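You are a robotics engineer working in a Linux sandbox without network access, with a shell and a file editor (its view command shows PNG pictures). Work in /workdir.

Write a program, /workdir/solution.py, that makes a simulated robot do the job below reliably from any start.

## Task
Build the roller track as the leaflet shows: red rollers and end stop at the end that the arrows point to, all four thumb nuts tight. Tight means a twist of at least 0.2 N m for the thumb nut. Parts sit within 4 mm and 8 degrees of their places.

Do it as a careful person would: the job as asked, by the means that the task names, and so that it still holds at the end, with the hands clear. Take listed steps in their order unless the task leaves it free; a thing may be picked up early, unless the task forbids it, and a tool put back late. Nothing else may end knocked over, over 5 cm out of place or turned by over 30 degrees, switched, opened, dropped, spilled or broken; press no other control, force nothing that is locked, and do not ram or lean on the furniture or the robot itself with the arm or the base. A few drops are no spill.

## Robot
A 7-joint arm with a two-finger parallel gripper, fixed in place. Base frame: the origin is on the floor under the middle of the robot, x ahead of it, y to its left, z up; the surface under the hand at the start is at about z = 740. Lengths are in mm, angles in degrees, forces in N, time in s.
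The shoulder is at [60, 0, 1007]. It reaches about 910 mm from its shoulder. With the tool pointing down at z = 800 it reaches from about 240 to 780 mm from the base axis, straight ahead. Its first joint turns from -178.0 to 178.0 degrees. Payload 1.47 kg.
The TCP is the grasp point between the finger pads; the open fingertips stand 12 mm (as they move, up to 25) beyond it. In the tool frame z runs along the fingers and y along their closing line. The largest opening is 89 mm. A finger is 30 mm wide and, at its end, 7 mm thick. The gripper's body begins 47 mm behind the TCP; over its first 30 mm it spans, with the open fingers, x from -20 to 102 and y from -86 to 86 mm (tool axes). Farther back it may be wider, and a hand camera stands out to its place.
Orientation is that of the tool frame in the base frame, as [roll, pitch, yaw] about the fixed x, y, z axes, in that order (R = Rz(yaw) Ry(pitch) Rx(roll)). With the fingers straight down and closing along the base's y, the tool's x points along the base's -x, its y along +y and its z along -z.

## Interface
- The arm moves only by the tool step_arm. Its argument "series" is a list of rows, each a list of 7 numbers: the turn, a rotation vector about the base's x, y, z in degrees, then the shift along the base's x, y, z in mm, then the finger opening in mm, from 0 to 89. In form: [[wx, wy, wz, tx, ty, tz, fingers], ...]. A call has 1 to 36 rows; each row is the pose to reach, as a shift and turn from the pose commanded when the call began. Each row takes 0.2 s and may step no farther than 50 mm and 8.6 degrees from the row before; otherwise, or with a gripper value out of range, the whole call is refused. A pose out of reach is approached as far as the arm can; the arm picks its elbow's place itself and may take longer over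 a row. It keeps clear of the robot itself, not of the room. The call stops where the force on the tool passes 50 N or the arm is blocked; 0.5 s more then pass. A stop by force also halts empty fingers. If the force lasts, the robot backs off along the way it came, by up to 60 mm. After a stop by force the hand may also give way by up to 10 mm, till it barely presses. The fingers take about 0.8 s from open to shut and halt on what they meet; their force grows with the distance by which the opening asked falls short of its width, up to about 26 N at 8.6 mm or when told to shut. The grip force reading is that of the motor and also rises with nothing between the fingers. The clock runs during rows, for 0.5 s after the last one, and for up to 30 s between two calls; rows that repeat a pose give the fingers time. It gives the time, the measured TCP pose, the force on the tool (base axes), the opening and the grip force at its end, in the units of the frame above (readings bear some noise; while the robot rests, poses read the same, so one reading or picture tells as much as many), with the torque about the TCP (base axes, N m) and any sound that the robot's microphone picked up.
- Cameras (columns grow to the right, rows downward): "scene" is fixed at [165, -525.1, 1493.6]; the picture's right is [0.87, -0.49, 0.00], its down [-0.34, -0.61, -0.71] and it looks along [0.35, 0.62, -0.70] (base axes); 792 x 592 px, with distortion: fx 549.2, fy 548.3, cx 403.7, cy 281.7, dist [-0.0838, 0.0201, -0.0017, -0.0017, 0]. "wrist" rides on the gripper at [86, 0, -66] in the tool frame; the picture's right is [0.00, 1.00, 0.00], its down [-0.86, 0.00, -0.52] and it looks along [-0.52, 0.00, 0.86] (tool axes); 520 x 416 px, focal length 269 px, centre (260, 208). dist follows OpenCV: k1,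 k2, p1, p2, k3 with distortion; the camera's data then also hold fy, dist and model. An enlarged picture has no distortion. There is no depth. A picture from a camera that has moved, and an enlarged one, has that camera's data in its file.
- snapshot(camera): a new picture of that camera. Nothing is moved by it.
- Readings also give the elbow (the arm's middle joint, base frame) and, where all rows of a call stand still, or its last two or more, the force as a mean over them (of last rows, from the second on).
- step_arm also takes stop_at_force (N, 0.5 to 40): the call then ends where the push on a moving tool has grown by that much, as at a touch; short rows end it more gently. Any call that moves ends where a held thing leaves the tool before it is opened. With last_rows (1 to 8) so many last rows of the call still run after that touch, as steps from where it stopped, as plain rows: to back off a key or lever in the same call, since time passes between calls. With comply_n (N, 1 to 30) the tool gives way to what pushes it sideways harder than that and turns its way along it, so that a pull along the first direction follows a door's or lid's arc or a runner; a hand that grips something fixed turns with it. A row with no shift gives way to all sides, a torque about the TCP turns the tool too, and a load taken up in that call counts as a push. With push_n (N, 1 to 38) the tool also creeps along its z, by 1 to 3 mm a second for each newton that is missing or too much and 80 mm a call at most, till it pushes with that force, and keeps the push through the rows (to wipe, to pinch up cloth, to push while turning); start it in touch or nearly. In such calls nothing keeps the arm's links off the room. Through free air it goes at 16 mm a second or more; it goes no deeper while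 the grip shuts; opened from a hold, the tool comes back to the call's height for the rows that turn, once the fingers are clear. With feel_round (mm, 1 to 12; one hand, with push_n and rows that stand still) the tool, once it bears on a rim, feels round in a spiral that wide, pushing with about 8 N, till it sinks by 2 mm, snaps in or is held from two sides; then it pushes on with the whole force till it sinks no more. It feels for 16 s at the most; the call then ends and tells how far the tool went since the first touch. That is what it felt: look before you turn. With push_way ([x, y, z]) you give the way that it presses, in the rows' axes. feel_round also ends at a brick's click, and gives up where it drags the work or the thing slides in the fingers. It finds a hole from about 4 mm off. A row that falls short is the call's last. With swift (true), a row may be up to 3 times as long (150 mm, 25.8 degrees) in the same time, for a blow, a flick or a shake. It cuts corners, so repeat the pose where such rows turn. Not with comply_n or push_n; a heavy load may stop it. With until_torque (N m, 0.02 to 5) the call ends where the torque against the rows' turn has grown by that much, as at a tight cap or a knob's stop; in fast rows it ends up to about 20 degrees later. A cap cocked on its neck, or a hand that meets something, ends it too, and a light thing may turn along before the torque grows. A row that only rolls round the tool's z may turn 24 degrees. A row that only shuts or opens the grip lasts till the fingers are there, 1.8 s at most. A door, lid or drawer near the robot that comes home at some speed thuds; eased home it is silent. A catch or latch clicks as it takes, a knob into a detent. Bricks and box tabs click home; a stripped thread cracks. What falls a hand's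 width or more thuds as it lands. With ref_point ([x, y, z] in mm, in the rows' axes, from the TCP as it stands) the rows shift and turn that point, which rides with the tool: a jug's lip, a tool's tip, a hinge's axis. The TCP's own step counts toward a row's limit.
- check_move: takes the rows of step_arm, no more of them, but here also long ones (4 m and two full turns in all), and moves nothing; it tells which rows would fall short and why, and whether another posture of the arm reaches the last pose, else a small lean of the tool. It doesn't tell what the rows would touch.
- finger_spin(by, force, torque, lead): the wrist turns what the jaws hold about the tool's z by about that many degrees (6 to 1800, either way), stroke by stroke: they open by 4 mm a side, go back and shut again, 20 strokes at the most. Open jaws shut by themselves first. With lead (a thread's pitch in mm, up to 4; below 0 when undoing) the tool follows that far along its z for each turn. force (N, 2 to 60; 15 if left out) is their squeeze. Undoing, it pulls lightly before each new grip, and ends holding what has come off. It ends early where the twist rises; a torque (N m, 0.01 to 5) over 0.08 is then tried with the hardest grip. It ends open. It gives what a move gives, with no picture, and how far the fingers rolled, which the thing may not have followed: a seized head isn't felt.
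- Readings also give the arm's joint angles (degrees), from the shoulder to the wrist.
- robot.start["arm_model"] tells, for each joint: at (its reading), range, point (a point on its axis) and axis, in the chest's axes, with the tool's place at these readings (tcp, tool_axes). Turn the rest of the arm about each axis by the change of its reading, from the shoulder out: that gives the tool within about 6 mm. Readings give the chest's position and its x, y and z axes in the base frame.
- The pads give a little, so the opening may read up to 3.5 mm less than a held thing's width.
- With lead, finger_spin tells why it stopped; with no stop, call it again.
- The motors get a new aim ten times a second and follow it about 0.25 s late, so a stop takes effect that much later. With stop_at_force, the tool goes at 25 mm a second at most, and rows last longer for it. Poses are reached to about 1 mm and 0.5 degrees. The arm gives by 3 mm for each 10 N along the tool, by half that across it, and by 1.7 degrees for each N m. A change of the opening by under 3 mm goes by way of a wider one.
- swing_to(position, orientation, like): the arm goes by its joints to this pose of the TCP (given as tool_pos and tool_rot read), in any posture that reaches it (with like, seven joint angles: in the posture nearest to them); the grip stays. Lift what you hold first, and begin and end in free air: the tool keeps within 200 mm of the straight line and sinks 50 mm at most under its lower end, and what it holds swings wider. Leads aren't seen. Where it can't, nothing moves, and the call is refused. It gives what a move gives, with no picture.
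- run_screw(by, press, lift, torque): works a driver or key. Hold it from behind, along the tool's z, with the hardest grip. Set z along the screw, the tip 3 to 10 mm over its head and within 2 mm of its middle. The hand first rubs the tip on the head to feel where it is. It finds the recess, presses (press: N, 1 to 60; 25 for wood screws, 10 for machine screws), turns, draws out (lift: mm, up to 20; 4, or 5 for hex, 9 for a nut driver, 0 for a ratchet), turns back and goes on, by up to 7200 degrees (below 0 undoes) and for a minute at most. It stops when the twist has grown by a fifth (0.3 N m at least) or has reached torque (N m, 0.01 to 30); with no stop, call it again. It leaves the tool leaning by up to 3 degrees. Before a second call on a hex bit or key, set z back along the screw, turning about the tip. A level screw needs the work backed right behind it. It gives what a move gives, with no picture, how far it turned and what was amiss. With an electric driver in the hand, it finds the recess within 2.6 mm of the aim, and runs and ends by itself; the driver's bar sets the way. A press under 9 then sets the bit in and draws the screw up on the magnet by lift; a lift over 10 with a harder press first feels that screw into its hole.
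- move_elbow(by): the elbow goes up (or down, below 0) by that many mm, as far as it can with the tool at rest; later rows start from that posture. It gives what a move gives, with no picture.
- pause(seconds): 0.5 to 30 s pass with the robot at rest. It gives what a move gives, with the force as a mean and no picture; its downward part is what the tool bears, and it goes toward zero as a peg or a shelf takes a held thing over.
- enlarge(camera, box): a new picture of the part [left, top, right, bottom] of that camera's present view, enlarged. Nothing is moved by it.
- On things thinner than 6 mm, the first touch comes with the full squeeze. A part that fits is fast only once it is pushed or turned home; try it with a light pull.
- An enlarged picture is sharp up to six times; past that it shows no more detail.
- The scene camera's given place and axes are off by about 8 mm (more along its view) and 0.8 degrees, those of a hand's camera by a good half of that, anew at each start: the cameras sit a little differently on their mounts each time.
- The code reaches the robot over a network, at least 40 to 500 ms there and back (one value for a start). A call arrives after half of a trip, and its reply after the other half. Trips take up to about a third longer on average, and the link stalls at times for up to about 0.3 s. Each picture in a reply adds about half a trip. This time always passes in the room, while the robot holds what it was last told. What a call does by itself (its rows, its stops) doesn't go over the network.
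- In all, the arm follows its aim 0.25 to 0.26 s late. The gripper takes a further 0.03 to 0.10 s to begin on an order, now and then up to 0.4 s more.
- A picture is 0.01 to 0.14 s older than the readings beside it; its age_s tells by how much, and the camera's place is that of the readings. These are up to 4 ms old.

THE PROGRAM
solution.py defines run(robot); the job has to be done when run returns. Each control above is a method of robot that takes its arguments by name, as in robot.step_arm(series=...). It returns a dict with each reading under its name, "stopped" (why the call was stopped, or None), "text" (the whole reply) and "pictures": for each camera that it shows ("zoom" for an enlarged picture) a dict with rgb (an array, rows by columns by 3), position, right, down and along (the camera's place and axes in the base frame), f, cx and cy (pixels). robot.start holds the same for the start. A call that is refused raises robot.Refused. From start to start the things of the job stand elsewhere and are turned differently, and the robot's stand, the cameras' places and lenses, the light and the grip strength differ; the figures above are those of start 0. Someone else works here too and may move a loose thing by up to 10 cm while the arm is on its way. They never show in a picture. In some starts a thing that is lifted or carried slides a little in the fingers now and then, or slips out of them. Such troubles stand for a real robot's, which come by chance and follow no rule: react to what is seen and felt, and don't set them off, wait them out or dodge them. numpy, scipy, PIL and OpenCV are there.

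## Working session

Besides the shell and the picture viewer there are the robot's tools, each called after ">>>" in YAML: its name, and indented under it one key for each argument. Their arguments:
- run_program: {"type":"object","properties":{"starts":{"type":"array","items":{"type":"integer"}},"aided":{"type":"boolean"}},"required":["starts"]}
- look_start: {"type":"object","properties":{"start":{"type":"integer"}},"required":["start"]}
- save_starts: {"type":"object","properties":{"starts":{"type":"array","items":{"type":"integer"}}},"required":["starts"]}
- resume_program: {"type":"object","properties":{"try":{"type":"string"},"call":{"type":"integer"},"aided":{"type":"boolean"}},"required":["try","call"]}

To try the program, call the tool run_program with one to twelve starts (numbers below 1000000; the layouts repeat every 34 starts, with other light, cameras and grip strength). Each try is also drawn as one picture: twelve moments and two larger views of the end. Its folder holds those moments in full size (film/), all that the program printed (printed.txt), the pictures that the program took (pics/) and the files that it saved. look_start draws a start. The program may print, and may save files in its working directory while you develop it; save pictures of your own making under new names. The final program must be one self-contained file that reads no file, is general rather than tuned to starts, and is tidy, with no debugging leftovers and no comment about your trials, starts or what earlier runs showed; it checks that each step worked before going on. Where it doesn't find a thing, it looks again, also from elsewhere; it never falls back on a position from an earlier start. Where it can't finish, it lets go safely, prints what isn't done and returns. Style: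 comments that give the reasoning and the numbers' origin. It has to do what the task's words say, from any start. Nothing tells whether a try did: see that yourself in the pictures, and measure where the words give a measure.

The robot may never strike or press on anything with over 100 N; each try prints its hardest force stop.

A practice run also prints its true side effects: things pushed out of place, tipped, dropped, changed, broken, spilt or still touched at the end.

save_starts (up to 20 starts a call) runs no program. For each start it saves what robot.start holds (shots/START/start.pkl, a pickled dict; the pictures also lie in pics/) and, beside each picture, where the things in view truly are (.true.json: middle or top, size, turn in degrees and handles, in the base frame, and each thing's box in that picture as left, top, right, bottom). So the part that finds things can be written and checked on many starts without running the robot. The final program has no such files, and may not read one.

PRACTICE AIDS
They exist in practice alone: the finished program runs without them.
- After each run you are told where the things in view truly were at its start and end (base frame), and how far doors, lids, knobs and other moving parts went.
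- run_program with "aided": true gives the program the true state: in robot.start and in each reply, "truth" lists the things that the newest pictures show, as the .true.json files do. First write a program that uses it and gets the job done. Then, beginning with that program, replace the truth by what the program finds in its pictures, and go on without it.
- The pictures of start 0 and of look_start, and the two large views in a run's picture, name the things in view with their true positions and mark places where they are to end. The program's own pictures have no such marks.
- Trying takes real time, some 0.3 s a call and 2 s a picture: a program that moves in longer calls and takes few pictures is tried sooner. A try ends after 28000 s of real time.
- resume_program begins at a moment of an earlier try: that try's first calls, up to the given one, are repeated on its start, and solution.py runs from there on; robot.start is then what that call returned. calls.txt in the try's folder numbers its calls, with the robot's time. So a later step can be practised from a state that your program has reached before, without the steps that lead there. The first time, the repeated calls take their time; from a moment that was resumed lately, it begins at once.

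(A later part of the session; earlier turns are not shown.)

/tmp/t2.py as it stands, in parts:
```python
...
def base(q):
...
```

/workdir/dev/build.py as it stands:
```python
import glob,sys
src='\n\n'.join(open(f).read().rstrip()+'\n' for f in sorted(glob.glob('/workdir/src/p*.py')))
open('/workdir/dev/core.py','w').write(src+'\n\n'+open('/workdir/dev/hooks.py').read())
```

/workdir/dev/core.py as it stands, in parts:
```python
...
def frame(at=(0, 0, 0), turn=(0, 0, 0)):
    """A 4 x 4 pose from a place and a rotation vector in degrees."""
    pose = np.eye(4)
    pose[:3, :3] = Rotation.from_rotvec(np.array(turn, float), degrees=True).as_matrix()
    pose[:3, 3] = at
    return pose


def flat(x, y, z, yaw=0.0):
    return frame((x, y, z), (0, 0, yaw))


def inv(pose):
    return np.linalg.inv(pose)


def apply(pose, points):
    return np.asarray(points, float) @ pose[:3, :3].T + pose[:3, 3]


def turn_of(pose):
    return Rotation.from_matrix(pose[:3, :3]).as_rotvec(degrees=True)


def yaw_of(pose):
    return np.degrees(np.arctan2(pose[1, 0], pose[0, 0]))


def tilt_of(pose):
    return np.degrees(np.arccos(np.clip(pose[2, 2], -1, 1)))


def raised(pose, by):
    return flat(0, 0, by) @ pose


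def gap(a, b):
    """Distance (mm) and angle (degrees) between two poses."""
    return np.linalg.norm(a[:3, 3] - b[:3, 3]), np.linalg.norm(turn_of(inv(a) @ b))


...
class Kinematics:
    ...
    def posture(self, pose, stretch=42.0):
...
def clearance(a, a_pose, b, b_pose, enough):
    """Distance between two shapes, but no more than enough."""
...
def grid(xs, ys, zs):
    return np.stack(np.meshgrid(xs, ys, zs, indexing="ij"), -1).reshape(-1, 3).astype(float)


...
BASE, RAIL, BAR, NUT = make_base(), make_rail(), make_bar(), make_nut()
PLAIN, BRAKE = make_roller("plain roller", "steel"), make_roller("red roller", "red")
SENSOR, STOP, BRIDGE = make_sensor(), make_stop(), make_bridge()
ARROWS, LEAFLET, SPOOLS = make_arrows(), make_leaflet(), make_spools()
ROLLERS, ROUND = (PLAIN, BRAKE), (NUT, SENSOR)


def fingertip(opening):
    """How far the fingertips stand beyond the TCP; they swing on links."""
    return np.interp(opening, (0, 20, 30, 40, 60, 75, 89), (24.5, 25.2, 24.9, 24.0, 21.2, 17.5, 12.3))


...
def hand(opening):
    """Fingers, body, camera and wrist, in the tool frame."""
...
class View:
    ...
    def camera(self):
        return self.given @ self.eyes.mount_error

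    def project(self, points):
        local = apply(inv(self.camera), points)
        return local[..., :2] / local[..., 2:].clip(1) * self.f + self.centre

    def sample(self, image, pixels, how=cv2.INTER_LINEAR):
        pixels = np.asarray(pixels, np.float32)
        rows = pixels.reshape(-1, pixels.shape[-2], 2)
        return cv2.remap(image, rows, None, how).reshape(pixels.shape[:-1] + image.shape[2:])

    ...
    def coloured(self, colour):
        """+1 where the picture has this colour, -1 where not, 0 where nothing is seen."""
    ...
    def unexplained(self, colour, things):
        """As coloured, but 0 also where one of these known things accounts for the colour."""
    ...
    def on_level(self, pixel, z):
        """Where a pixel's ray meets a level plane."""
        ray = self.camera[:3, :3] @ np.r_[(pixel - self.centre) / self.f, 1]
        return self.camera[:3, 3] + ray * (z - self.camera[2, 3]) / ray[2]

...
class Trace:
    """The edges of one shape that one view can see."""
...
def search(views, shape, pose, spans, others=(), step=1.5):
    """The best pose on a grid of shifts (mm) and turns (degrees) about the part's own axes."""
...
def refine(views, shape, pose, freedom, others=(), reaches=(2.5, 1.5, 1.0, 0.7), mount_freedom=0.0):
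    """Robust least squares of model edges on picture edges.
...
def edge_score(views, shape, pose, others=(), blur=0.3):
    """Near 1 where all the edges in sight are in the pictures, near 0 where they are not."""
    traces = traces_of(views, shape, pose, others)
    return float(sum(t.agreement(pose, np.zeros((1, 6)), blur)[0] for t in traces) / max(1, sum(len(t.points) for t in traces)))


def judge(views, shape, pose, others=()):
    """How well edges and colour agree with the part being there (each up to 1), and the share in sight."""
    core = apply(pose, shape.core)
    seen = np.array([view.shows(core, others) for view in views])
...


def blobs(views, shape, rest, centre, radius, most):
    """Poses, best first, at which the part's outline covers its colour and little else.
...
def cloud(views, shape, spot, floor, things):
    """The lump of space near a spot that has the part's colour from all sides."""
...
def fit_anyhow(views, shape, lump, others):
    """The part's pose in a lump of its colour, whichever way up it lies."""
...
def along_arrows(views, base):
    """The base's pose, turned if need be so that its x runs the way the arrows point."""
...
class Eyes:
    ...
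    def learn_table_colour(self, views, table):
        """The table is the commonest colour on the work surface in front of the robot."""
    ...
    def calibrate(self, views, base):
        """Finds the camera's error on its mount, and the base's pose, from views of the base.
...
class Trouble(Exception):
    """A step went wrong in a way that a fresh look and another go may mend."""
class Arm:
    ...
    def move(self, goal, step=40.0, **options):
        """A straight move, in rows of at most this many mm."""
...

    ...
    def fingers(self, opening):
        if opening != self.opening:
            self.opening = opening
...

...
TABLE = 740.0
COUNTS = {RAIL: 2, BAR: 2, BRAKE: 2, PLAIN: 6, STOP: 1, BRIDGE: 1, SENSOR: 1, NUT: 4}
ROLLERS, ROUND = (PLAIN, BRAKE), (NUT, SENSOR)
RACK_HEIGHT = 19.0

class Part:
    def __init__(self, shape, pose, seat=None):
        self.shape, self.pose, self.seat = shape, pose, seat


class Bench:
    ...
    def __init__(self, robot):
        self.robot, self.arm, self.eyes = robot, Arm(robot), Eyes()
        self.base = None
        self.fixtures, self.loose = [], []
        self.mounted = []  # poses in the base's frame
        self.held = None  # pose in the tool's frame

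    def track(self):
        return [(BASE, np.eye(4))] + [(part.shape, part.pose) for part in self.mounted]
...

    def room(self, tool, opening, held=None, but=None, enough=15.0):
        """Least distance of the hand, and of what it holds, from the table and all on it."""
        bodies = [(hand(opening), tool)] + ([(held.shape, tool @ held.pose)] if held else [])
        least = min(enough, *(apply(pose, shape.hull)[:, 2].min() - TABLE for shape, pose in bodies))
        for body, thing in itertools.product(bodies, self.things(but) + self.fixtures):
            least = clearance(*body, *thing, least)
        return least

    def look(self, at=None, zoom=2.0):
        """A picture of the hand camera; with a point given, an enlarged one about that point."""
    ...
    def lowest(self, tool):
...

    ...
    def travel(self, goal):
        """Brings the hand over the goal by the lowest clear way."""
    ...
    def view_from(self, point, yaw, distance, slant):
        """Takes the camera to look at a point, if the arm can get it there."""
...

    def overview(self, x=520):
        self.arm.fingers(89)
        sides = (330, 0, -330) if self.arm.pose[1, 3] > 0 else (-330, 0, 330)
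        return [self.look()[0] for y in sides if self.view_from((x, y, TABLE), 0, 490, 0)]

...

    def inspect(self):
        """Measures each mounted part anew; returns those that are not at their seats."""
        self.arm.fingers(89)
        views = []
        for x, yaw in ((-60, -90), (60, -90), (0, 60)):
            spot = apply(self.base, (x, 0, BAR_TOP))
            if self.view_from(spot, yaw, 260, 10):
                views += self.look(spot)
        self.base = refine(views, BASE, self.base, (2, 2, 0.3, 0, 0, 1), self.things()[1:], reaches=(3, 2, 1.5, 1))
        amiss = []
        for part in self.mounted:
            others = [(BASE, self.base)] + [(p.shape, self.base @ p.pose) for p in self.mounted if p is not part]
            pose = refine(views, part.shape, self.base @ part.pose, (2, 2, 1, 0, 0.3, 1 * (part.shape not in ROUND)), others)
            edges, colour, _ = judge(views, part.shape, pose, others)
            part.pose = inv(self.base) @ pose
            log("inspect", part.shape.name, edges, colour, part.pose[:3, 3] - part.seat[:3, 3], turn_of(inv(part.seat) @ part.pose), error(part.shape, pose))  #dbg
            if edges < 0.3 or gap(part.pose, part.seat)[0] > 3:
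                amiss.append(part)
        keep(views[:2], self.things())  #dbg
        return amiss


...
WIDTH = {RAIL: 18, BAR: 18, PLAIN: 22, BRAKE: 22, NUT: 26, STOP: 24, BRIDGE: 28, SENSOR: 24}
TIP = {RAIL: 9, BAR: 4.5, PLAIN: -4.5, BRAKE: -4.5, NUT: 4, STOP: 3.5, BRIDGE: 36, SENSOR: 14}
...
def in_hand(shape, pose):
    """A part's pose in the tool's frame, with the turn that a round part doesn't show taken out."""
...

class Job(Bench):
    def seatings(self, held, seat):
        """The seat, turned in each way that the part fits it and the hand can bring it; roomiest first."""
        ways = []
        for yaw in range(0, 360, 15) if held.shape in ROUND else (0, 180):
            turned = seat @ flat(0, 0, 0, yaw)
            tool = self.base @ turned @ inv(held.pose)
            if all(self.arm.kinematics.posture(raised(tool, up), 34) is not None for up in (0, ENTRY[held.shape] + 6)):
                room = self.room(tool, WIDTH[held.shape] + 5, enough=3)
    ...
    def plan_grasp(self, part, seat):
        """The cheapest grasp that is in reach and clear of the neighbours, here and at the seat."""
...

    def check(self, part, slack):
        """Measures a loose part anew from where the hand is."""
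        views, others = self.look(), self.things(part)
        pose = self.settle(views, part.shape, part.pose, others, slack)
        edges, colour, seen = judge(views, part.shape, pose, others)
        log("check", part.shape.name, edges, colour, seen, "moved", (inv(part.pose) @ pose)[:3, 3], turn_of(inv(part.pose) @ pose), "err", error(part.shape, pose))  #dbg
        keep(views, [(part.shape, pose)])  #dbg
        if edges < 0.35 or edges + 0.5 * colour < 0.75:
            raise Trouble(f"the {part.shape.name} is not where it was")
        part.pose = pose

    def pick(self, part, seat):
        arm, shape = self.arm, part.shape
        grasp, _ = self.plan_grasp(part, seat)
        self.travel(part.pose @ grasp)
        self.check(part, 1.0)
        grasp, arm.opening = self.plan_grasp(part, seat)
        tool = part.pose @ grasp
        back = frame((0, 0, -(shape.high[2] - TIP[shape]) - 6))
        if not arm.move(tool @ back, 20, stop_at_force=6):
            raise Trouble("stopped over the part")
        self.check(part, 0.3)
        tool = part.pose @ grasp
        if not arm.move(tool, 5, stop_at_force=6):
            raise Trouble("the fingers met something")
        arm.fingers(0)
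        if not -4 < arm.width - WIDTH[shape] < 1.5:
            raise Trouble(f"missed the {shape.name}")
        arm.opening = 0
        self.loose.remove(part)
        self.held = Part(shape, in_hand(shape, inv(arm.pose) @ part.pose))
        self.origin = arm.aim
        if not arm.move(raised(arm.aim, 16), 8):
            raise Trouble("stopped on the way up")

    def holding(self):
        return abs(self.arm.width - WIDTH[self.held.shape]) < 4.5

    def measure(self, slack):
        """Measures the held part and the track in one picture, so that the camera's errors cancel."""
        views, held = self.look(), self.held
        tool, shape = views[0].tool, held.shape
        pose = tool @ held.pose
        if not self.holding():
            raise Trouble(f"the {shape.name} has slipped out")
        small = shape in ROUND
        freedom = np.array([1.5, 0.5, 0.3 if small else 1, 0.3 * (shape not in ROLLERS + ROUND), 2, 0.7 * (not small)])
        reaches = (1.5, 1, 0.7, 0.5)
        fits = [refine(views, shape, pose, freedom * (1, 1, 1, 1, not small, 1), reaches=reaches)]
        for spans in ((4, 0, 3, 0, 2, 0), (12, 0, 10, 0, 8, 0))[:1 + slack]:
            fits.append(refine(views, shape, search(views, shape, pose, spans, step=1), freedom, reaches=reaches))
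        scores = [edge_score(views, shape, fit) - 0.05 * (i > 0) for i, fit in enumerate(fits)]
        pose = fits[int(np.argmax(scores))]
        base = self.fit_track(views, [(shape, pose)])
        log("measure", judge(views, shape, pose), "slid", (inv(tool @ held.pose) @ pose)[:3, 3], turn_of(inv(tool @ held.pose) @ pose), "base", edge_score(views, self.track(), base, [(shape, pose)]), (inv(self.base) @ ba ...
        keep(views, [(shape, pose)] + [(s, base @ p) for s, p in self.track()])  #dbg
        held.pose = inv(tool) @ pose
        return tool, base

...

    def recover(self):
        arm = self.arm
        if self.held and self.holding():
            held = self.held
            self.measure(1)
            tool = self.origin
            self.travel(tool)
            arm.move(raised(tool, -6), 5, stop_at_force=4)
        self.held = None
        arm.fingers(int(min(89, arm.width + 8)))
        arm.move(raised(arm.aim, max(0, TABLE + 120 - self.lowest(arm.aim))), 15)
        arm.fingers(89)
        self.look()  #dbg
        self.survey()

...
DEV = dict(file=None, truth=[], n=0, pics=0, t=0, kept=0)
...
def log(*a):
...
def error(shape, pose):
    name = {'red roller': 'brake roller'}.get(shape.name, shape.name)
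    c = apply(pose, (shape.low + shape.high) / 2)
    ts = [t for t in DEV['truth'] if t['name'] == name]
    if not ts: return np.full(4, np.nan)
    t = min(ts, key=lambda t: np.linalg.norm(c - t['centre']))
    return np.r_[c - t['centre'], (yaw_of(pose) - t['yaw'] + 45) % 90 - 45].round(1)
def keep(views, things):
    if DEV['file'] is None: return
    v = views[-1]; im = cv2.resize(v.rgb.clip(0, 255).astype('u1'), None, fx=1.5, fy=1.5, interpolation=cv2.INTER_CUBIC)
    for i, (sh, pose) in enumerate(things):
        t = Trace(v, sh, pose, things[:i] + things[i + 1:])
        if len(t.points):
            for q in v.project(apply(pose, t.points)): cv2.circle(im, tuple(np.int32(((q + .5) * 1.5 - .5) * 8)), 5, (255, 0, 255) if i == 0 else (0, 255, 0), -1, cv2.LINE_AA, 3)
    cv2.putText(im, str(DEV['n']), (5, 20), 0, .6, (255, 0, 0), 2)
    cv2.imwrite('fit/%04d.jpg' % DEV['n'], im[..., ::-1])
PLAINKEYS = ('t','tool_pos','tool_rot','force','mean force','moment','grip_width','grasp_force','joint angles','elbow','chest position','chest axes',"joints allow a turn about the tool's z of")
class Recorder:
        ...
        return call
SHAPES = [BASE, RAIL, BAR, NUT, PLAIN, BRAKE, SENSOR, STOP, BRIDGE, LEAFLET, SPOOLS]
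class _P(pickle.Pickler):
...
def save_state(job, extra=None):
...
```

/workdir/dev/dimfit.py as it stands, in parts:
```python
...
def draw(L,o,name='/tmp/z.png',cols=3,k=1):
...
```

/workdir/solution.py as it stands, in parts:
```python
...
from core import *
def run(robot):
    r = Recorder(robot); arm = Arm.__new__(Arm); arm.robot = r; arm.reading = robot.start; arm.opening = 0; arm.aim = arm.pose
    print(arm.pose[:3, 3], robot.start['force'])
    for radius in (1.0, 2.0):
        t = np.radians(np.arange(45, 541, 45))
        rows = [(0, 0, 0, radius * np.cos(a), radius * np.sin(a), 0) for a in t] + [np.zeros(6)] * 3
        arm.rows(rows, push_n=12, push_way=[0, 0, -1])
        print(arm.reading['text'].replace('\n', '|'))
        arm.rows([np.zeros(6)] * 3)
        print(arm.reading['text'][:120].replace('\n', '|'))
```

>>> resume_program:
  try: "013_start38"
  call: 426

```text
start 38: the program ran to its end; ended at 822 s after 4 calls; force stops 0; side effects: rt bridge is still touched; picture: runs/017_start38/film.png
truly, at the start (base frame, mm): track base middle [674.0, -41.0, 772.0], turned -87.0 degrees; notched rail middle [591.0, 177.0, 755.0], turned 0.0 degrees; guide bar middle [603.0, 260.0, 753.0], turned -3.0 degrees; notched rail middle [681.0, 214.0, 755.0], turned 0.0 degrees; guide bar middle [606.0, 332.0, 753.0], turned -2.0 degrees; plain roller middle [448.0, -396.0, 759.0], turned 15.0 degrees; plain roller middle [488.0, -385.0, 759.0], turned 15.0 degrees; plain roller middle [569.0, -363.0, 759.0], turned 15.0 degrees; plain roller middle [610.0, -352.0, 759.0], turned 15.0 degrees; plain roller middle [691.0, -330.0, 759.0], turned 15.0 degrees; plain roller middle [732.0, -319.0, 759.0], turned 15.0 degrees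; brake roller middle [529.0, -374.0, 759.0], turned 15.0 degrees; brake roller middle [650.0, -341.0, 759.0], turned 15.0 degrees; end stop middle [427.0, -94.0, 750.0], turned -8.0 degrees; sensor bridge middle [515.0, -186.0, 765.0], turned 22.0 degrees; tray sensor middle [533.0, 135.0, 755.0], turned 23.0 degrees
truly, at the end (base frame, mm): track base middle [671.0, -40.0, 772.0], turned -87.0 degrees; notched rail middle [718.0, -37.0, 765.0], turned -86.0 degrees; guide bar middle [718.0, -38.0, 793.0], turned -87.0 degrees; notched rail middle [624.0, -42.0, 765.0], turned -87.0 degrees; guide bar middle [624.0, -43.0, 793.0], turned -86.0 degrees; plain roller middle [664.0, 79.0, 771.0], turned -87.0 degrees; plain roller middle [666.0, 45.0, 771.0], turned 93.0 degrees; plain roller middle [667.0, 11.0, 771.0], turned 93.0 degrees; plain roller middle [669.0, -22.0, 771.0], turned 93.0 degrees; plain roller middle [673.0, -57.0, 771.0], turned 93.0 degrees; plain roller middle [675.0, -91.0, 771.0], turned 93.0 degrees; brake roller middle [678.0, -159.0, 771.0], turned 93.0 degrees; brake roller middle [676.0, -124.0, 771.0], turned 93.0 degrees; end stop middle [427.0, -94.0, 750.0], turned -8.0 degrees; sensor bridge middle [665.0, 108.0, 826.0], turned 93.0 degrees; tray sensor middle [533.0, 135.0, 755.0], turned 23.0 degrees
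[662.8 108.1 866.3] [-0.4, 0.8, 0.5]
t: 815.8|tool_pos: [664.5, 108.3, 864.6]|tool_rot: [179.9, 0.5, 2.9]|force: [-0.8, -0.8, 10.8]|mean force: [-1.64, -0.69, 11.19]|moment: [-0.03, 0.36, 0.01]|grip_width: 28.2|grasp_force: 27.8|joint angles: [10.0, 33.9, 0.3, 87.0, -0.2, 59.6, 7.4]|elbow: [264.1, 35.3, 1221.7]|joints allow a turn about the tool's z of: [190.0, -210.0]|chest position: [-0.2, -0.1, 1007.1]|chest axes: [[1.0, 0.0, 0.0003], [0.0, 1.0, 0.0], [-0.0003, 0.0, 1.0]]
t: 817.1|tool_pos: [664.6, 108.3, 864.3]|tool_rot: [179.9, 0.5, 2.9]|force: [-1.2, 0.1, 10.0]|mean force: [-1.5, -0.49, 
t: 820.8|tool_pos: [666.0, 108.3, 861.6]|tool_rot: [179.9, 0.1, 2.9]|force: [1.8, -0.4, 10.4]|mean force: [1.97, -0.46, 11.5]|moment: [-0.07, 0.29, 0.03]|grip_width: 28.2|grasp_force: 27.9|joint angles: [10.0, 34.0, 0.2, 87.4, -0.3, 58.7, 7.4]|elbow: [264.1, 35.3, 1221.7]|joints allow a turn about the tool's z of: [190.0, -210.0]|chest position: [-0.2, -0.1, 1007.1]|chest axes: [[1.0, 0.0, 0.0002], [0.0, 1.0, 0.0001], [-0.0002, -0.0001, 1.0]]
t: 822.0|tool_pos: [666.1, 108.3, 861.3]|tool_rot: [179.9, 0.1, 2.9]|force: [2.3, -0.8, 10.8]|mean force: [2.48, -0.54,
```

>>> resume_program:
  try: "013_start36"
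  call: 459

```text
start 36: the program ran to its end; ended at 804 s after 4 calls; force stops 0; side effects: rt sensor is still touched; picture: runs/018_start36/film.png
truly, at the start (base frame, mm): track base middle [676.0, 18.0, 772.0], turned -89.0 degrees; notched rail middle [582.0, 235.0, 755.0], turned -2.0 degrees; guide bar middle [600.0, 368.0, 753.0], turned 0.0 degrees; notched rail middle [662.0, 306.0, 755.0], turned 8.0 degrees; guide bar middle [647.0, 427.0, 753.0], turned 4.0 degrees; plain roller middle [459.0, -227.0, 759.0], turned -11.0 degrees; plain roller middle [500.0, -235.0, 759.0], turned -11.0 degrees; plain roller middle [582.0, -252.0, 759.0], turned -11.0 degrees; plain roller middle [623.0, -260.0, 759.0], turned -11.0 degrees; plain roller middle [706.0, -276.0, 759.0], turned -11.0 degrees; plain roller middle [747.0, -285.0, 759.0], turned -11.0 degrees; brake roller middle [541.0, -243.0, 759.0], turned -11.0 degrees; brake roller middle [664.0, -268.0, 759.0], turned -11.0 degrees; end stop middle [435.0, -39.0, 750.0], turned -10.0 degrees; sensor bridge middle [533.0, -77.0, 765.0], turned 28.0 degrees; tray sensor middle [493.0, 8.0, 755.0], turned -89.0 degrees
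truly, at the end (base frame, mm): track base middle [675.0, 18.0, 772.0], turned -89.0 degrees; notched rail middle [722.0, 19.0, 765.0], turned -89.0 degrees; guide bar middle [721.0, 20.0, 793.0], turned -89.0 degrees; notched rail middle [629.0, 18.0, 765.0], turned -89.0 degrees; guide bar middle [629.0, 18.0, 793.0], turned -89.0 degrees; plain roller middle [674.0, 138.0, 771.0], turned -89.0 degrees; plain roller middle [674.0, 104.0, 771.0], turned 91.0 degrees; plain roller middle [675.0, 70.0, 771.0], turned 91.0 degrees; plain roller middle [675.0, 36.0, 771.0], turned 91.0 degrees; plain roller middle [676.0, 2.0, 771.0], turned 91.0 degrees; plain roller middle [676.0, -33.0, 771.0], turned 91.0 degrees; brake roller middle [678.0, -100.0, 771.0], turned 91.0 degrees; brake roller middle [677.0, -66.0, 771.0], turned 91.0 degrees; end stop middle [435.0, -39.0, 750.0], turned -10.0 degrees; sensor bridge middle [673.0, 167.0, 821.0], turned -89.0 degrees; tray sensor middle [679.0, 168.0, 861.0], turned -74.0 degrees
[676.9 167.5 885.5] [-0.5, -0.4, 0.6]
t: 798.1|tool_pos: [678.8, 167.9, 885.3]|tool_rot: [-179.9, 2.2, 0.8]|force: [-1.9, -1.6, 11.7]|mean force: [-1.08, -0.77, 12.42]|moment: [-0.05, 0.02, -0.04]|grip_width: 23.5|grasp_force: 27.8|joint angles: [14.3, 40.2, 1.0, 72.8, 0.0, 69.1, 14.2]|elbow: [283.8, 56.5, 1197.1]|joints allow a turn about the tool's z of: [180.0, -210.0]|chest position: [-0.3, -0.1, 1006.9]|chest axes: [[1.0, 0.0, 0.0003], [0.0, 1.0, 0.0001], [-0.0003, -0.0001, 1.0]]
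t: 799.2|tool_pos: [678.8, 167.9, 885.3]|tool_rot: [-179.9, 2.2, 0.8]|force: [-2.2, -1.1, 12.3]|mean force: [-1.55, -0.9
t: 802.8|tool_pos: [678.8, 168.0, 885.3]|tool_rot: [-179.9, 2.2, 0.8]|force: [-1.5, -0.5, 12.5]|mean force: [-1.2, -0.84, 12.11]|moment: [-0.05, -0.01, -0.03]|grip_width: 23.5|grasp_force: 27.8|joint angles: [14.3, 40.1, 1.0, 72.9, 0.0, 69.1, 14.2]|elbow: [283.8, 56.5, 1197.1]|joints allow a turn about the tool's z of: [180.0, -210.0]|chest position: [-0.3, -0.1, 1006.9]|chest axes: [[1.0, 0.0, 0.0003], [0.0, 1.0, 0.0001], [-0.0003, -0.0001, 1.0]]
t: 804.0|tool_pos: [678.8, 168.1, 885.3]|tool_rot: [-179.9, 2.2, 0.8]|force: [-1.3, -0.4, 12.4]|mean force: [-1.58, -0.4
```

```bash
cd /workdir && python3 - <<'E'
s=open('src/p5_bench.py').read()
head=s[:s.index('    def overview(')]
head=head.replace('ROLLERS, ROUND = (PLAIN, BRAKE), (NUT, SENSOR)\n','')
head=head.replace('''class Part:''','''STAND = 260.0  # the robot's own stand lies within this of its axis
CELLS = grid(np.arange(250, 850, 5), np.arange(-600, 700, 5), [TABLE]).reshape(120, 260, 3)


def convincing(shape, edges, colour):
    """Round, shiny rollers show few of their edges but all of their colour."""
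    return edges > 0.24 and colour > 0.8 if shape in ROLLERS else edges > 0.48 and colour > 0.4


def evened(shape, pose):
    """The same pose of a turned part, spun about its axis so that its x is level and its z highest."""
    axes = pose[:3, :3].copy()
    if shape in ROLLERS:
        axes[:, 1] = np.cross((0, 0, 1), axes[:, 0])
        axes[:, 2] = np.cross(axes[:, 0], axes[:, 1])
    elif shape in ROUND and np.abs(axes[:2, 2]).max() > 1e-3:
        axes[:, 0] = np.cross((0, 0, 1), axes[:, 2])
        axes[:, 1] = np.cross(axes[:, 2], axes[:, 0])
    pose = pose.copy()
    pose[:3, :3] = axes / np.linalg.norm(axes, axis=0)
    return pose


class Part:''').replace('19.0\n\n\nSTAND','19.0\nSTAND')
head=head.replace('''        self.held = None  # pose in the tool's frame
''','''        self.held = None  # pose in the tool's frame
        self.bare = np.zeros(CELLS.shape[:2], bool)  # cells in which the table top has been seen
''')
head=head.replace('''    def room(self''','''    def missing(self, shape):
        return COUNTS[shape] - sum(part.shape is shape for part in self.loose + self.mounted)

    def room(self''',1)
tail='''    def overview(self, x=520, yaw=0):
        self.arm.fingers(89)
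        sides = (330, 0, -330) if self.arm.pose[1, 3] > 0 else (-330, 0, 330)
        views = [self.look()[0] for y in sides if self.view_from((x, y, TABLE), yaw, 490, 0)]
        if self.eyes.table_colour is None:
            self.eyes.learn_table_colour(views, TABLE)
        for view in views:
            self.bare |= view.sample(view.coloured("table"), view.project(CELLS), cv2.INTER_NEAREST) > 0
        return views

    def settle(self, views, shape, pose, others=(), slack=1.0):
        """Fits a part that lies near this pose, at this height and the same way up."""
        long = shape.high[0] > 100
        turn = 0 if shape in ROUND else 2.5 if long else 6
        spans = np.array([(40 if shape is RAIL else 15) if long else 9, 7 + 6 * (shape.high[1] > 50), 0, 0, 0, turn])
        level = flat(*pose[:3, 3], yaw_of(pose))
        group = [(shape, inv(level) @ pose)]
        level = search(views, group, level, spans * slack, others, step=2)
        return refine(views, group, level, (5, 5, 0.5, 0, 0, turn), others) @ group[0][1]

    def first_look(self):
        views = self.overview()
        table = flat(0, 0, TABLE)
        for pose in blobs(views, LEAFLET, table, (700, 0), 420, 1):
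            pose = self.settle(views, LEAFLET, pose)
            self.fixtures = [(LEAFLET, pose), (SPOOLS, pose)]
        bases = [self.settle(views, BASE, pose) for pose in blobs(views, BASE, table, (560, 0), 500, 3)]
        self.base = max(bases, key=lambda pose: sum(judge(views, BASE, pose)[:2]))
        middle, close = self.base[:3, 3] + (0, 0, 20), []
        for yaw, distance, slant in ((-90, 330, 5), (-110, 220, 35), (0, 260, -5), (110, 220, 35), (90, 330, 5)):
            if self.view_from(middle, yaw, distance, slant):
                close += self.look(middle)
        for _ in range(2):
            self.base = along_arrows(close, self.eyes.calibrate(close, self.base))
        self.eyes.calibrated = True
        log("base", self.base[:3, 3], yaw_of(self.base), judge(close, BASE, self.base), len(close), self.eyes.mount_error[:3, 3], turn_of(self.eyes.mount_error))  #dbg
        self.take_stock(views)

    def take_stock(self, views):
        """Finds the parts as they are laid out; where two claim one spot, the better fit has it."""
        found, track = [], self.things()
        for shape, count in COUNTS.items():
            for pose in blobs(views, shape, flat(0, 0, TABLE + RACK_HEIGHT * (shape in ROLLERS)), self.base[:2, 3], 620, count + 5):
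                pose = self.settle(views, shape, pose, track)
                edges, colour, _ = judge(views, shape, pose, track)
                log("  cand", shape.name, pose[:3, 3], edges, colour, error(shape, pose))  #dbg
                # The kit lies round its base; like things farther off belong to other work.
                far = (np.linalg.norm(pose[:2, 3] - self.base[:2, 3]) / 800) ** 2
                if convincing(shape, edges, colour) and np.linalg.norm(pose[:2, 3]) > STAND:
                    found.append((edges + 0.3 * colour - far, Part(shape, pose)))
        for _, part in sorted(found, key=lambda entry: -entry[0]):
            if self.missing(part.shape) and all(clearance(part.shape, part.pose, *thing, 1) > -3 for thing in self.things()):
                self.loose.append(part)
        log("stock", [(part.shape.name, error(part.shape, part.pose)[:2].round().tolist()) for part in self.loose])  #dbg

    def confirm(self, views, part):
        """Whether these pictures leave a loose part where it was thought to be."""
        others = self.things(part)
        pose = self.settle(views, part.shape, part.pose, others, 0.3)
        edges, colour, seen = judge(views, part.shape, pose, others)
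        log("  confirm", part.shape.name, edges, colour, seen, gap(pose, part.pose))  #dbg
        return seen < 0.5 or convincing(part.shape, edges, colour) and gap(pose, part.pose)[0] < 5

    def leads(self, views, shape, near):
        """Spots with a fair patch of the part's colour that no known thing accounts for; nearest first."""
        spots, things = [], self.things() + [(ARROWS, self.base)]
        size = np.sort(shape.high - shape.low)
        for view in views:
            patches = cv2.morphologyEx(np.uint8(view.unexplained(shape.colour, things) > 0), cv2.MORPH_OPEN, np.ones((3, 3)))
            _, _, stats, middles = cv2.connectedComponentsWithStats(patches)
            scale = view.f / (view.camera[2, 3] - TABLE)
            for area, middle in zip(stats[1:, 4] / scale ** 2 / (size[1] * size[2]), middles[1:]):
                spot = view.on_level(middle, TABLE + 25)
                if 0.12 < area < 4 and STAND < np.linalg.norm(spot[:2]) < 880 and all(
                        fixture.distance(apply(inv(pose), [spot]))[0] > 0 for fixture, pose in self.fixtures):
                    spots.append((np.linalg.norm(spot[:2] - near[:2]) + 150 * abs(np.log(area)), spot))
        return [spot for _, spot in sorted(spots, key=lambda entry: entry[0])]

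    def examine(self, shape, spot):
        """Looks at a spot from all round; returns the pose of the part there, if there is one."""
        distance, zoom = (210, 2.2) if shape in ROUND else (340, 1.3) if shape in (RAIL, BAR) else (270, 1.8)
        views = []
        for ways in (((0, 5), (-90, 5)), ((-120, 35), (-90, 35), (-60, 35)), ((0, 35), (0, 20)), ((120, 35), (90, 35), (60, 35))):
            if any(self.view_from(spot, yaw, distance, slant) for yaw, slant in ways):
                views.append(self.look(spot, zoom)[1])
        others = self.things()
        save_state(self, (shape, spot, len(views)))  #dbg
        lump = cloud(views, shape, spot, TABLE, others + [(ARROWS, self.base)])
        if lump is None or len(lump) < 20:
            log("examine", shape.name, spot, "nothing")  #dbg
            return None
        pose = evened(shape, fit_anyhow(views, shape, lump, others))
        edges, colour, _ = judge(views, shape, pose, others)
        log("examine", shape.name, spot, len(views), len(lump), edges, colour, pose[:3, 3], tilt_of(pose), error(shape, pose))  #dbg
        keep(views, [(shape, pose)], 4)  #dbg
        return pose if convincing(shape, edges, colour) else None

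    def seek(self, views, shape, near):
        """Adds the missing parts of a kind to the loose ones, as far as they can be found."""
        tried = []
        while self.missing(shape) and len(tried) < 4:
            fresh = [spot for spot in self.leads(views, shape, near) if all(np.linalg.norm(spot - old) > 35 for old in tried)]
            log("leads", shape.name, [spot[:2].round().tolist() for spot in fresh[:6]])  #dbg
            if not fresh:
                break
            tried.append(fresh[0])
            pose = self.examine(shape, fresh[0])
            if pose is not None:
                self.loose.append(Part(shape, pose))

    def survey(self, near):
        """Checks all that is known against new pictures, and looks for what is missing."""
        views = self.overview()
        pose = search(views, self.track(), self.base, (14, 14, 0, 0, 0, 4), step=2)
        pose = refine(views, self.track(), pose, (5, 5, 0.5, 0, 0, 2))
        log("survey base", (inv(self.base) @ pose)[:3, 3], yaw_of(inv(self.base) @ pose), edge_score(views, self.track(), pose), error(BASE, pose))  #dbg
        if gap(pose, self.base)[0] > 3:
            self.base = pose
        self.loose = [part for part in self.loose if self.confirm(views, part)]
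        for shape in COUNTS:
            self.seek(views, shape, near)

    def fit_track(self, views, others=()):
        """The base's pose in these pictures; the camera's own place is only known to 0.3 mm."""
        return refine(views, self.track(), self.base, (1, 1, 0.5, 0, 0, 0.4), others, reaches=(2, 1.5, 1, 0.7))

'''
open('src/p5_bench.py','w').write(head+tail+s[s.index('    def inspect('):])

h=open('dev/hooks.py').read()
a=h.index('def keep('); b=h.index('PLAINKEYS')
h=h[:a]+'''def draw(v, things, zoom=1.5):
    im = cv2.resize(v.rgb.clip(0, 255).astype('u1'), None, fx=zoom, fy=zoom, interpolation=cv2.INTER_CUBIC)
    for i, (sh, pose) in enumerate(things):
        t = Trace(v, sh, pose, things[:i] + things[i + 1:])
        if len(t.points):
            for q in v.project(apply(pose, t.points)): cv2.circle(im, tuple(np.int32(((q + .5) * zoom - .5) * 8)), 5, (255, 0, 255) if i == 0 else (0, 255, 0), -1, cv2.LINE_AA, 3)
    return im
def keep(views, things, n=1):
    if DEV['file'] is None: return
    if n == 1: im = draw(views[-1], things)
    else:
        ims = [cv2.resize(draw(v, things), (390, 312), interpolation=cv2.INTER_AREA) for v in views[:4]]
        ims += [ims[0] * 0] * (4 - len(ims)); im = np.vstack([np.hstack(ims[:2]), np.hstack(ims[2:])])
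    cv2.putText(im, str(DEV['n']), (5, 20), 0, .6, (255, 0, 0), 2)
    cv2.imwrite('fit/%04d.jpg' % DEV['n'], im[..., ::-1])
'''+h[b:]
h=h.replace('LEAFLET, SPOOLS]','LEAFLET, SPOOLS, ARROWS]')
h=h.replace("(yaw_of(pose) - t['yaw'] + 45) % 90 - 45].round(1)","(yaw_of(pose) - t['yaw'] + 45) % 90 - 45, t['tilt']].round(1)")
open('dev/hooks.py','w').write(h)
E
cat > src/p6_right.py <<'E'
# Where a part can be pinched when it lies any way up: a box in its frame, and the axis across it.
PINCHES = {
    RAIL: [((-12, -9, 0), (12, 9, 30), 1), ((-12, -9, 0), (12, 9, 30), 2), ((-12, -9, 18), (12, 9, 30), 0)],
    BAR: [((-30, -9, 0), (30, 9, 16), 1), ((-30, -9, 0), (30, 9, 16), 2)],
    STOP: [((-28, -12, 3), (28, 12, 17), 1), ((-28, -10, 0), (28, 10, 20), 2)],
    BRIDGE: [((-30, -14, 40), (30, 14, 50), 1), ((-30, -14, 40), (30, 14, 50), 2), ((38, -14, 0), (56, 14, 40), 0)],
    NUT: [((-13, -1, 6), (13, 1, 16), 0)],
    SENSOR: [((-12, -1, 10), (12, 1, 30), 0)],
    PLAIN: [((-25, -11, -1), (25, 11, 1), 1)],
    BRAKE: [((-25, -11, -1), (25, 11, 1), 1)],
}
# Height of the centre of mass, from the parts' volumes.
BALANCE = {RAIL: 13.6, BAR: 8.2, STOP: 10, BRIDGE: 31, NUT: 9.7, SENSOR: 17.5, PLAIN: 0, BRAKE: 0}
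ROLLS = np.arange(-180, 180, 3)
UPWARD = np.c_[np.zeros(len(ROLLS)), np.sin(np.radians(ROLLS)), np.cos(np.radians(ROLLS))]


def topples(shape):
    """For each roll about its x at which a part may be let go, the roll at which it comes to rest."""
    heights = -((shape.hull - (0, 0, BALANCE[shape])) @ UPWARD.T).min(0)
    index = np.arange(len(ROLLS))
    downhill = (index + np.argmin([np.roll(heights, 1), heights - 1e-6, np.roll(heights, -1)], 0) - 1) % len(index)
    for _ in ROLLS:
        index = downhill[index]
    return ROLLS[index]


@functools.lru_cache(maxsize=None)
def pinches(shape):
    """All ways to hold a part and set it down: (cost, tool in the part's frame, width, roll at release).

    The cost is low where the part ends nearly upright, has little way to fall, and is held well.
    """
    rest = ROLLS if shape in ROLLERS else topples(shape)
    # The roll at release is taken to be uncertain by 9 degrees.
    outcome = np.max([np.abs(np.roll(rest, shift)) for shift in range(-3, 4)], 0) * (shape not in ROLLERS)
    outcome = (outcome + np.abs((ROLLS - rest + 180) % 360 - 180)) / 10
    floor = (shape.hull @ UPWARD.T).min(0)
    ways = []
    for (low, high, axis), side, angle in itertools.product(PINCHES[shape], (-1, 1), range(0, 360, 10)):
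        middle, width = np.add(low, high) / 2, high[axis] - low[axis]
        face = grid(*[[middle[i]] if i == axis else np.arange(low[i], high[i] + 1) for i in range(3)])
        across, other = side * np.eye(3)[axis], np.eye(3)[axis - 1]
        jaws = frame(middle)
        jaws[:3, :3] = np.c_[np.cross(across, other), across, other]
        jaws = jaws @ frame(turn=(0, angle, 0))
        sideways, _, deep = apply(inv(jaws), face).T
        corners = np.vstack([grid(*zip(*block)) for block in hand(width + 4).blocks])
        for bite, offset in itertools.product((5, 7, 10, 14), range(-20, 21, 4)):
            tip = deep.min() + bite
            pressed = (np.abs(sideways - offset) < 14.5) & (deep <= tip)
            if pressed.sum() < 12:
                continue
            depth, spread = tip - deep[pressed].min(), np.sqrt(face[pressed].var(0).sum())
            grasp = jaws @ frame((offset, 0, tip - fingertip(width)))
            lean = np.degrees(np.arccos((-UPWARD @ grasp[:3, 2]).clip(-1, 1)))
            clear = (apply(grasp, corners) @ UPWARD.T).min(0) - floor
            costs = np.where((clear > 0) & (lean < 66), outcome + lean / 25 - clear.clip(max=3) / 3, np.inf)
            if depth >= 4 and np.isfinite(costs.min()):
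                lever = np.linalg.norm(face[pressed].mean(0) - (0, 0, BALANCE[shape]))
                ways.append((costs.min() - min(depth, 9) / 3 - min(spread, 5) / 2 + lever / 20, grasp, width, ROLLS[costs.argmin()]))
    return ways


class Righting(Bench):
    """Takes a part that lies awkwardly and sets it down in the open, nearer to upright."""

    def plan_pinch(self, part, least):
        shape, options = part.shape, []
        spins = [frame(turn=np.multiply((1, 0, 0) if shape in ROLLERS else (0, 0, 1), angle))
                 for angle in (range(0, 360, 15) if shape in ROLLERS + ROUND else (0, 180))]
        for spin in spins:
            pose = part.pose @ spin
            for cost, grasp, width, roll in pinches(shape):
                down = -pose[2, :3] @ grasp[:3, 2]
                if down > 0.5:
                    options.append((cost + np.degrees(np.arccos(min(down, 1))) / 25, spin, grasp, width, roll))
        for cost, spin, grasp, width, roll in sorted(options, key=lambda option: option[0]):
            tool = part.pose @ spin @ grasp
            if apply(tool, hand(width + 4).hull)[:, 2].min() < TABLE + 1:
                continue
            for opening in (width + 10, width + 6, width + 3):
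                if (clearance(hand(opening), grasp, shape, np.eye(4), 2) > 1
                        and min(self.room(tool @ frame((0, 0, -back)), opening, but=part, enough=3) for back in (0, 15, 30)) > least):
                    break
            else:
                continue
            if all(self.arm.kinematics.posture(pose, 36) is not None for pose in (tool, raised(tool @ frame((0, 0, -30)), 30))):
                log("pinch", cost, width, opening, "roll", roll, "->", topples(shape)[ROLLS == roll], "lean", 180 - tilt_of(tool), grasp[:3, 3])  #dbg
                yield spin, grasp, width, opening, roll

    def open_spot(self, part, grasp, width, roll):
        """The tool's pose to set a part down on free table, rolled so far about its x."""
        shape = part.shape
        lying = frame(turn=(roll, 0, 0))
        lying = raised(lying, -apply(lying, shape.hull)[:, 2].min())
        # What is neither bare table nor a known thing is taken to be as high as the roller rack.
        points = apply(lying @ grasp, hand(width + 4).hull)
        footprint = np.vstack([points[points[:, 2] < 45], apply(lying, shape.hull)])[::3]
        known = np.min([thing.distance(apply(inv(pose), CELLS.reshape(-1, 3))) for thing, pose in self.things()], 0) < 15
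        safe = ndimage.binary_erosion(ndimage.binary_closing(self.bare | known.reshape(self.bare.shape)), iterations=3)
        spots = CELLS[::3, ::3][(safe & self.bare)[::3, ::3]]
        # Parts are easiest to take at about 480 mm from the robot's axis.
        order = np.abs(np.linalg.norm(spots[:, :2], axis=1) - 480) + 0.4 * np.linalg.norm(spots - self.base[:3, 3], axis=1)
        others = [thing for thing in self.things(part) + self.fixtures]
        for margin in (35, 18):
            for spot, yaw in itertools.product(spots[order.argsort()], range(0, 360, 15)):
                place = flat(*spot, yaw)
                cells = ((apply(place, footprint) - CELLS[0, 0])[:, :2] / 5).round().astype(int)
                if (cells < 0).any() or (cells >= safe.shape).any() or not safe[tuple(cells.T)].all():
                    continue
                tool = place @ lying @ grasp
                if (all(clearance(shape, place @ lying, *thing, margin) >= margin for thing in others)
                        and self.room(tool, width + 4, but=part, enough=8, table=False) >= 8
                        and all(self.arm.kinematics.posture(raised(tool, up), 45) is not None for up in (0, 90))):
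                    return tool
        return None
E
python3 - <<'E'
import re
def sub(f, a, b, n=1):
    s=open(f).read(); assert a in s, (f,a); open(f,'w').write(s.replace(a,b,n))
import os
os.chdir('/workdir')
os.rename('src/p6_job.py','src/p7_job.py')
sub('src/p5_bench.py','but=None, enough=15.0):','but=None, enough=15.0, table=True):')
sub('src/p5_bench.py','least = min(enough, *(apply(pose, shape.hull)[:, 2].min() - TABLE for shape, pose in bodies))','least = min([enough] + [apply(pose, shape.hull)[:, 2].min() - TABLE for shape, pose in bodies if table])')
E
python3 dev/build.py; cat > /tmp/t30.py <<'E'
import sys; sys.path.insert(0,'/workdir/dev')
from core import *
import time
for shape in (RAIL,BAR,STOP,BRIDGE,NUT,SENSOR):
    r=topples(shape); ch=[(int(ROLLS[i]),int(r[i])) for i in range(60,120) if i==60 or r[i]!=r[i-1]]
    t=time.time(); p=pinches(shape); print(shape.name,ch,len(p),'%.1f'%(time.time()-t))
E
python3 /tmp/t30.py
```

```text
notched rail [(0, 0), (36, 90), (153, -180)] 5561 2.0
guide bar [(0, 0), (48, 90), (168, -180)] 2122 1.2
end stop [(0, 0), (45, 54), (60, 90), (123, 129), (135, -180)] 2214 1.6
sensor bridge [(0, 0), (24, 90), (144, -180)] 4938 1.7
thumb nut [(0, 0), (42, 51), (75, 90), (117, -180)] 2102 0.4
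tray sensor [(0, 0), (24, 90), (138, -180)] 2412 0.5
```

```bash
cd /workdir && python3 - <<'E'
def sub(f, a, b, n=1):
    s=open(f).read(); assert a in s, (f,a); open(f,'w').write(s.replace(a,b,n))
f='src/p7_job.py'
s=open(f).read()
a=s.index('    def check(self'); b=s.index('    def measure(')
s=s[:a]+'''    def check(self, part, slack):
        """Measures a loose part anew from where the hand is."""
        views, others = self.look(), self.things(part)
        pose = self.settle(views, part.shape, part.pose, others, slack)
        edges, colour, seen = judge(views, part.shape, pose, others)
        log("check", part.shape.name, edges, colour, seen, "moved", (inv(part.pose) @ pose)[:3, 3], turn_of(inv(part.pose) @ pose), "err", error(part.shape, pose))  #dbg
        keep(views, [(part.shape, pose)])  #dbg
        if not convincing(part.shape, edges, colour) or gap(pose, part.pose)[0] > 7:
            self.loose.remove(part)
            raise Trouble(f"the {part.shape.name} is not where it was")
        part.pose = pose

    def grip(self, part, grasp, opening, width, back):
        """Comes in along the tool, with a last look from so many mm short, and shuts the fingers."""
        arm = self.arm
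        arm.opening = opening
        if not arm.move(part.pose @ grasp @ frame((0, 0, -back)), 20, stop_at_force=6):
            raise Trouble(f"stopped over the {part.shape.name}")
        self.check(part, 0.3)
        self.loose.remove(part)
        if not arm.move(part.pose @ grasp, 5, stop_at_force=6):
            raise Trouble("the fingers met something")
        arm.fingers(0)
        self.held, self.width, self.origin = Part(part.shape, inv(arm.pose) @ part.pose), width, arm.aim
        if not self.holding():
            self.held = None
            raise Trouble(f"missed the {part.shape.name}")

    def holding(self):
        # The pads give, so the opening reads up to 3.5 mm under the width.
        return -4.5 < self.arm.width - self.width < 2

    def lift(self):
        if not self.arm.move(raised(self.arm.aim, 16), 8):
            raise Trouble("stopped on the way up")

    def pick(self, part, seat):
        shape = part.shape
        self.travel(part.pose @ self.plan_grasp(part, seat)[0])
        self.check(part, 1.0)
        self.grip(part, *self.plan_grasp(part, seat), WIDTH[shape], shape.high[2] - TIP[shape] + 6)
        self.held.pose = in_hand(shape, self.held.pose)

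    def lay_out(self, part, least):
        """Takes a part that lies awkwardly and sets it down in the open, nearer to upright."""
        arm = self.arm
        for spin, grasp, width, opening, roll in itertools.islice(self.plan_pinch(part, least), 4):
            goal = self.open_spot(part, grasp, width, roll)
            if goal is not None:
                break
        else:
            raise Trouble(f"no way to take the {part.shape.name}")
        part.pose = part.pose @ spin
        self.travel(part.pose @ grasp @ frame((0, 0, -30)))
        self.grip(part, grasp, opening, width, 30)
        self.lift()
        self.travel(goal)
        self.set_down(goal)
        self.seek([], part.shape, (goal @ inv(grasp))[:3, 3])

    def set_down(self, tool):
        """Lowers the held part till it bears, lets go, and draws back along the fingers."""
        arm = self.arm
        if arm.move(raised(tool, 8), 15, stop_at_force=4):
            arm.move(raised(tool, -4), 1, stop_at_force=3)
        log("set down", arm.pose[2, 3] - tool[2, 3], arm.width)  #dbg
        self.held = None
        arm.fingers(self.width + 4)
        arm.move(arm.aim @ frame((0, 0, -30)), 6)
        self.stand_clear()

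    def stand_clear(self):
        arm = self.arm
        arm.move(raised(arm.aim, max(0, TABLE + 110 - self.lowest(arm.aim))), 15)
        arm.fingers(89)

'''+s[b:]
s=s.replace('''        small = shape in ROUND
        freedom = np.array([1.5, 0.5, 0.3 if small else 1, 0.3 * (shape not in ROLLERS + ROUND), 2, 0.7 * (not small)])
        reaches = (1.5, 1, 0.7, 0.5)
        fits = [refine(views, shape, pose, freedom * (1, 1, 1, 1, not small, 1), reaches=reaches)]
        for spans in ((4, 0, 3, 0, 2, 0), (12, 0, 10, 0, 8, 0))[:1 + slack]:
            fits.append(refine(views, shape, search(views, shape, pose, spans, step=1), freedom, reaches=reaches))
''','''        # One picture can't tell a small part's shift along the line of sight. It can only have slid
        # downward, while a long one may also have swung about the pads.
        long = shape not in ROUND
        freedom = (1.5, 0.5, 1, 0.3 * (shape not in ROLLERS), 2, 0.7) if long else (0.4, 0.5, 0.3, 0, 0, 0)
        starts = [pose] + [search(views, shape, pose, (x * long, 0, z, 0, pitch * long, 0), step=1)
                           for x, z, pitch in ((4, 3, 2), (12, 10, 8))[:1 + slack]]
        fits = [refine(views, shape, start, freedom, reaches=(1.5, 1, 0.7, 0.5)) for start in starts]
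''')
s=s.replace('class Job(Bench):','class Job(Righting):')
a=s.index('    def recover(self')
s=s[:a]+'''    def recover(self):
        near = self.arm.pose[:3, 3]
        if self.held and self.holding():
            self.travel(self.origin)
            self.set_down(self.origin)
        else:
            self.held = None
            self.arm.fingers(int(min(89, self.arm.width + 8)))
            self.stand_clear()
        self.survey(near)
'''
open(f,'w').write(s)
f='src/p5_bench.py'
sub(f,'''        tried = []
        while self.missing(shape) and len(tried) < 4:
            fresh = [spot for spot in self.leads(views, shape, near) if all(''','''        tried = []
        while self.missing(shape) and len(tried) < 4:
            fresh = [spot for spot in (self.leads(views, shape, near) if views else [near + (0, 0, 10)]) if all(''')
E
cat > dev/sol_drop.py <<'E'
import sys
sys.path.insert(0, '/workdir/dev')
from core import *
import traceback
def drop(job, part, rng, spot, height, roll, pitch, yaw):
    arm = job.arm
    job.pick(part, job.seats(part.shape)[0] if job.seats(part.shape) and part.shape not in (STOP, BRIDGE) else flat(0, 0, 60)) 
    job.lift()
    pose = flat(*spot, TABLE, yaw) @ frame(turn=(roll, pitch, 0))
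    tool = pose @ inv(job.held.pose)
    tool = raised(tool, TABLE + height - apply(pose, part.shape.hull)[:, 2].min())
    job.travel(tool)
    arm.move(tool, 15, stop_at_force=5)
    log('DROP', part.shape.name, spot, height, roll, pitch, yaw, DEV['n'])
    arm.fingers(job.width + 10)
def run(robot):
    job = Job(Recorder(robot))
    seats = job.seats
    job.seats = lambda shape: [flat(0, 0, 60)]
    job.first_look()
    rng = np.random.default_rng(int(abs(job.base[1, 3]) * 10))
    for shape, roll, pitch in ((STOP, 75, 0), (BRIDGE, 60, 0), (SENSOR, 0, -50), (NUT, 0, -60), (BAR, 65, 0), (RAIL, 55, 0), (PLAIN, 0, 5)):
        try:
            part = min((p for p in job.loose if p.shape is shape), key=lambda p: np.linalg.norm(p.pose[:2, 3]))
            log('=====', 0, shape.name, DEV['n'])
            spot, yaw = part.pose[:2, 3], yaw_of(part.pose)
            if shape is PLAIN: spot = job.base[:2, 3] + (-140, -60)
            arm = job.arm
            job.pick(part, flat(0, 0, 60)); job.lift()
            for sign in (1, -1):
                pose = flat(*spot, 0) @ frame(turn=turn_of(arm.aim)) @ frame(turn=(sign * roll, sign * pitch, 0))
                pose = raised(pose, TABLE + 55 - job.lowest(pose))
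                if job.room(pose, 40, job.held) > 10 and arm.kinematics.posture(pose) is not None: break
            job.travel(pose); arm.move(pose, 15, stop_at_force=5)
            log('DROP', shape.name, DEV['n'])
            arm.fingers(job.width + 25); arm.move(arm.aim @ frame((0, 0, -40)), 30)
            job.held = None
            job.recover()
            for _ in range(3):
                part = job.loose[-1]
                if part.shape is not shape or tilt_of(part.pose) < 5: break
                log('=====', 1, shape.name, DEV['n']); s = job.seats; del job.seats; save_state(job); job.seats = s
                job.lay_out(part, 1.5)
        except Trouble as e:
            log('TROUBLE', e); job.recover()
E
python3 - <<'E'
s=open('/workdir/dev/sol_drop.py').read()
a=s.index('def drop('); b=s.index('def run(')
s=s[:a]+'''Job.seats = lambda self, shape: [flat(0, 0, 60)]
'''+s[b:].replace('''    seats = job.seats
    job.seats = lambda shape: [flat(0, 0, 60)]
''','').replace("s = job.seats; del job.seats; save_state(job); job.seats = s","save_state(job)")
open('/workdir/dev/sol_drop.py','w').write(s)
E
python3 dev/build.py; cp dev/sol_drop.py solution.py; python3 -m pyflakes dev/core.py 2>&1 | head
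```

```text
python3.13: No module named pyflakes
```

>>> run_program:
  starts: [3]
  aided: true

```text
start 3: the program crashed; ended at 719 s after 331 calls; force stops 0; side effects: rt nut1 on the floor; rt guide0 is still touched; picture: runs/019_start3/film.png
truly, at the start (base frame, mm): track base middle [649.0, 136.0, 772.0], turned 100.0 degrees; notched rail middle [397.0, 323.0, 755.0], turned -90.0 degrees; guide bar middle [588.0, 422.0, 753.0], turned -4.0 degrees; notched rail middle [624.0, 359.0, 755.0], turned -4.0 degrees; guide bar middle [640.0, 505.0, 753.0], turned -1.0 degrees; plain roller middle [463.0, -204.0, 759.0], turned 9.0 degrees; plain roller middle [504.0, -197.0, 759.0], turned 9.0 degrees; plain roller middle [587.0, -183.0, 759.0], turned 9.0 degrees; plain roller middle [628.0, -177.0, 759.0], turned 9.0 degrees; plain roller middle [711.0, -163.0, 759.0], turned 9.0 degrees; plain roller middle [753.0, -157.0, 759.0], turned 9.0 degrees; brake roller middle [546.0, -190.0, 759.0], turned 9.0 degrees; brake roller middle [670.0, -170.0, 759.0], turned 9.0 degrees; end stop middle [433.0, 17.0, 750.0], turned 175.0 degrees; sensor bridge middle [482.0, 16.0, 765.0], turned -1.0 degrees; tray sensor middle [489.0, 115.0, 755.0], turned -147.0 degrees
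truly, at the end (base frame, mm): track base middle [649.0, 136.0, 772.0], turned 100.0 degrees; notched rail middle [397.0, 323.0, 755.0], turned -90.0 degrees; guide bar middle [589.0, 423.0, 903.0], turned -4.0 degrees; notched rail middle [624.0, 359.0, 755.0], turned -4.0 degrees; guide bar middle [640.0, 505.0, 753.0], turned -1.0 degrees; plain roller middle [463.0, -204.0, 759.0], turned 9.0 degrees; plain roller middle [504.0, -197.0, 759.0], turned 9.0 degrees; plain roller middle [587.0, -183.0, 759.0], turned 9.0 degrees; plain roller middle [628.0, -177.0, 759.0], turned 9.0 degrees; plain roller middle [711.0, -163.0, 759.0], turned 9.0 degrees; plain roller middle [753.0, -157.0, 759.0], turned 9.0 degrees; brake roller middle [546.0, -190.0, 759.0], turned 9.0 degrees; brake roller middle [670.0, -170.0, 759.0], turned 9.0 degrees; end stop middle [432.0, 17.0, 750.0], turned 174.0 degrees; sensor bridge middle [491.0, 25.0, 754.0], turned -18.0 degrees; tray sensor middle [505.0, 59.0, 783.0], turned 168.0 degrees
Traceback (most recent call last):
  File "solution.py", line 22, in run
    job.travel(pose); arm.move(pose, 15, stop_at_force=5)
    ~~~~~~~~~~^^^^^^
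  File "/workdir/dev/core.py", line 979, in travel
    if not arm.swing(pose, joints):
           ~~~~~~~~~^^^^^^^^^^^^^^
  File "/workdir/dev/core.py", line 852, in swing
    self.reading = self.robot.swing_to(position=goal[:3, 3].tolist(), orientation=angles.tolist(), like=joints.tolist())
                   ~~~~~~~~~~~~~~~~~~~^^^^^^^^^^^^^^^^^^^^^^^^^^^^^^^^^^^^^^^^^^^^^^^^^^^^^^^^^^^^^^^^^^^^^^^^^^^^^^^^^^
  File "/workdir/dev/core.py", line 1616, in call
    r = getattr(s.r, name)(**k); DEV['n'] += 1
Refused: it found no way there; nothing moved
```

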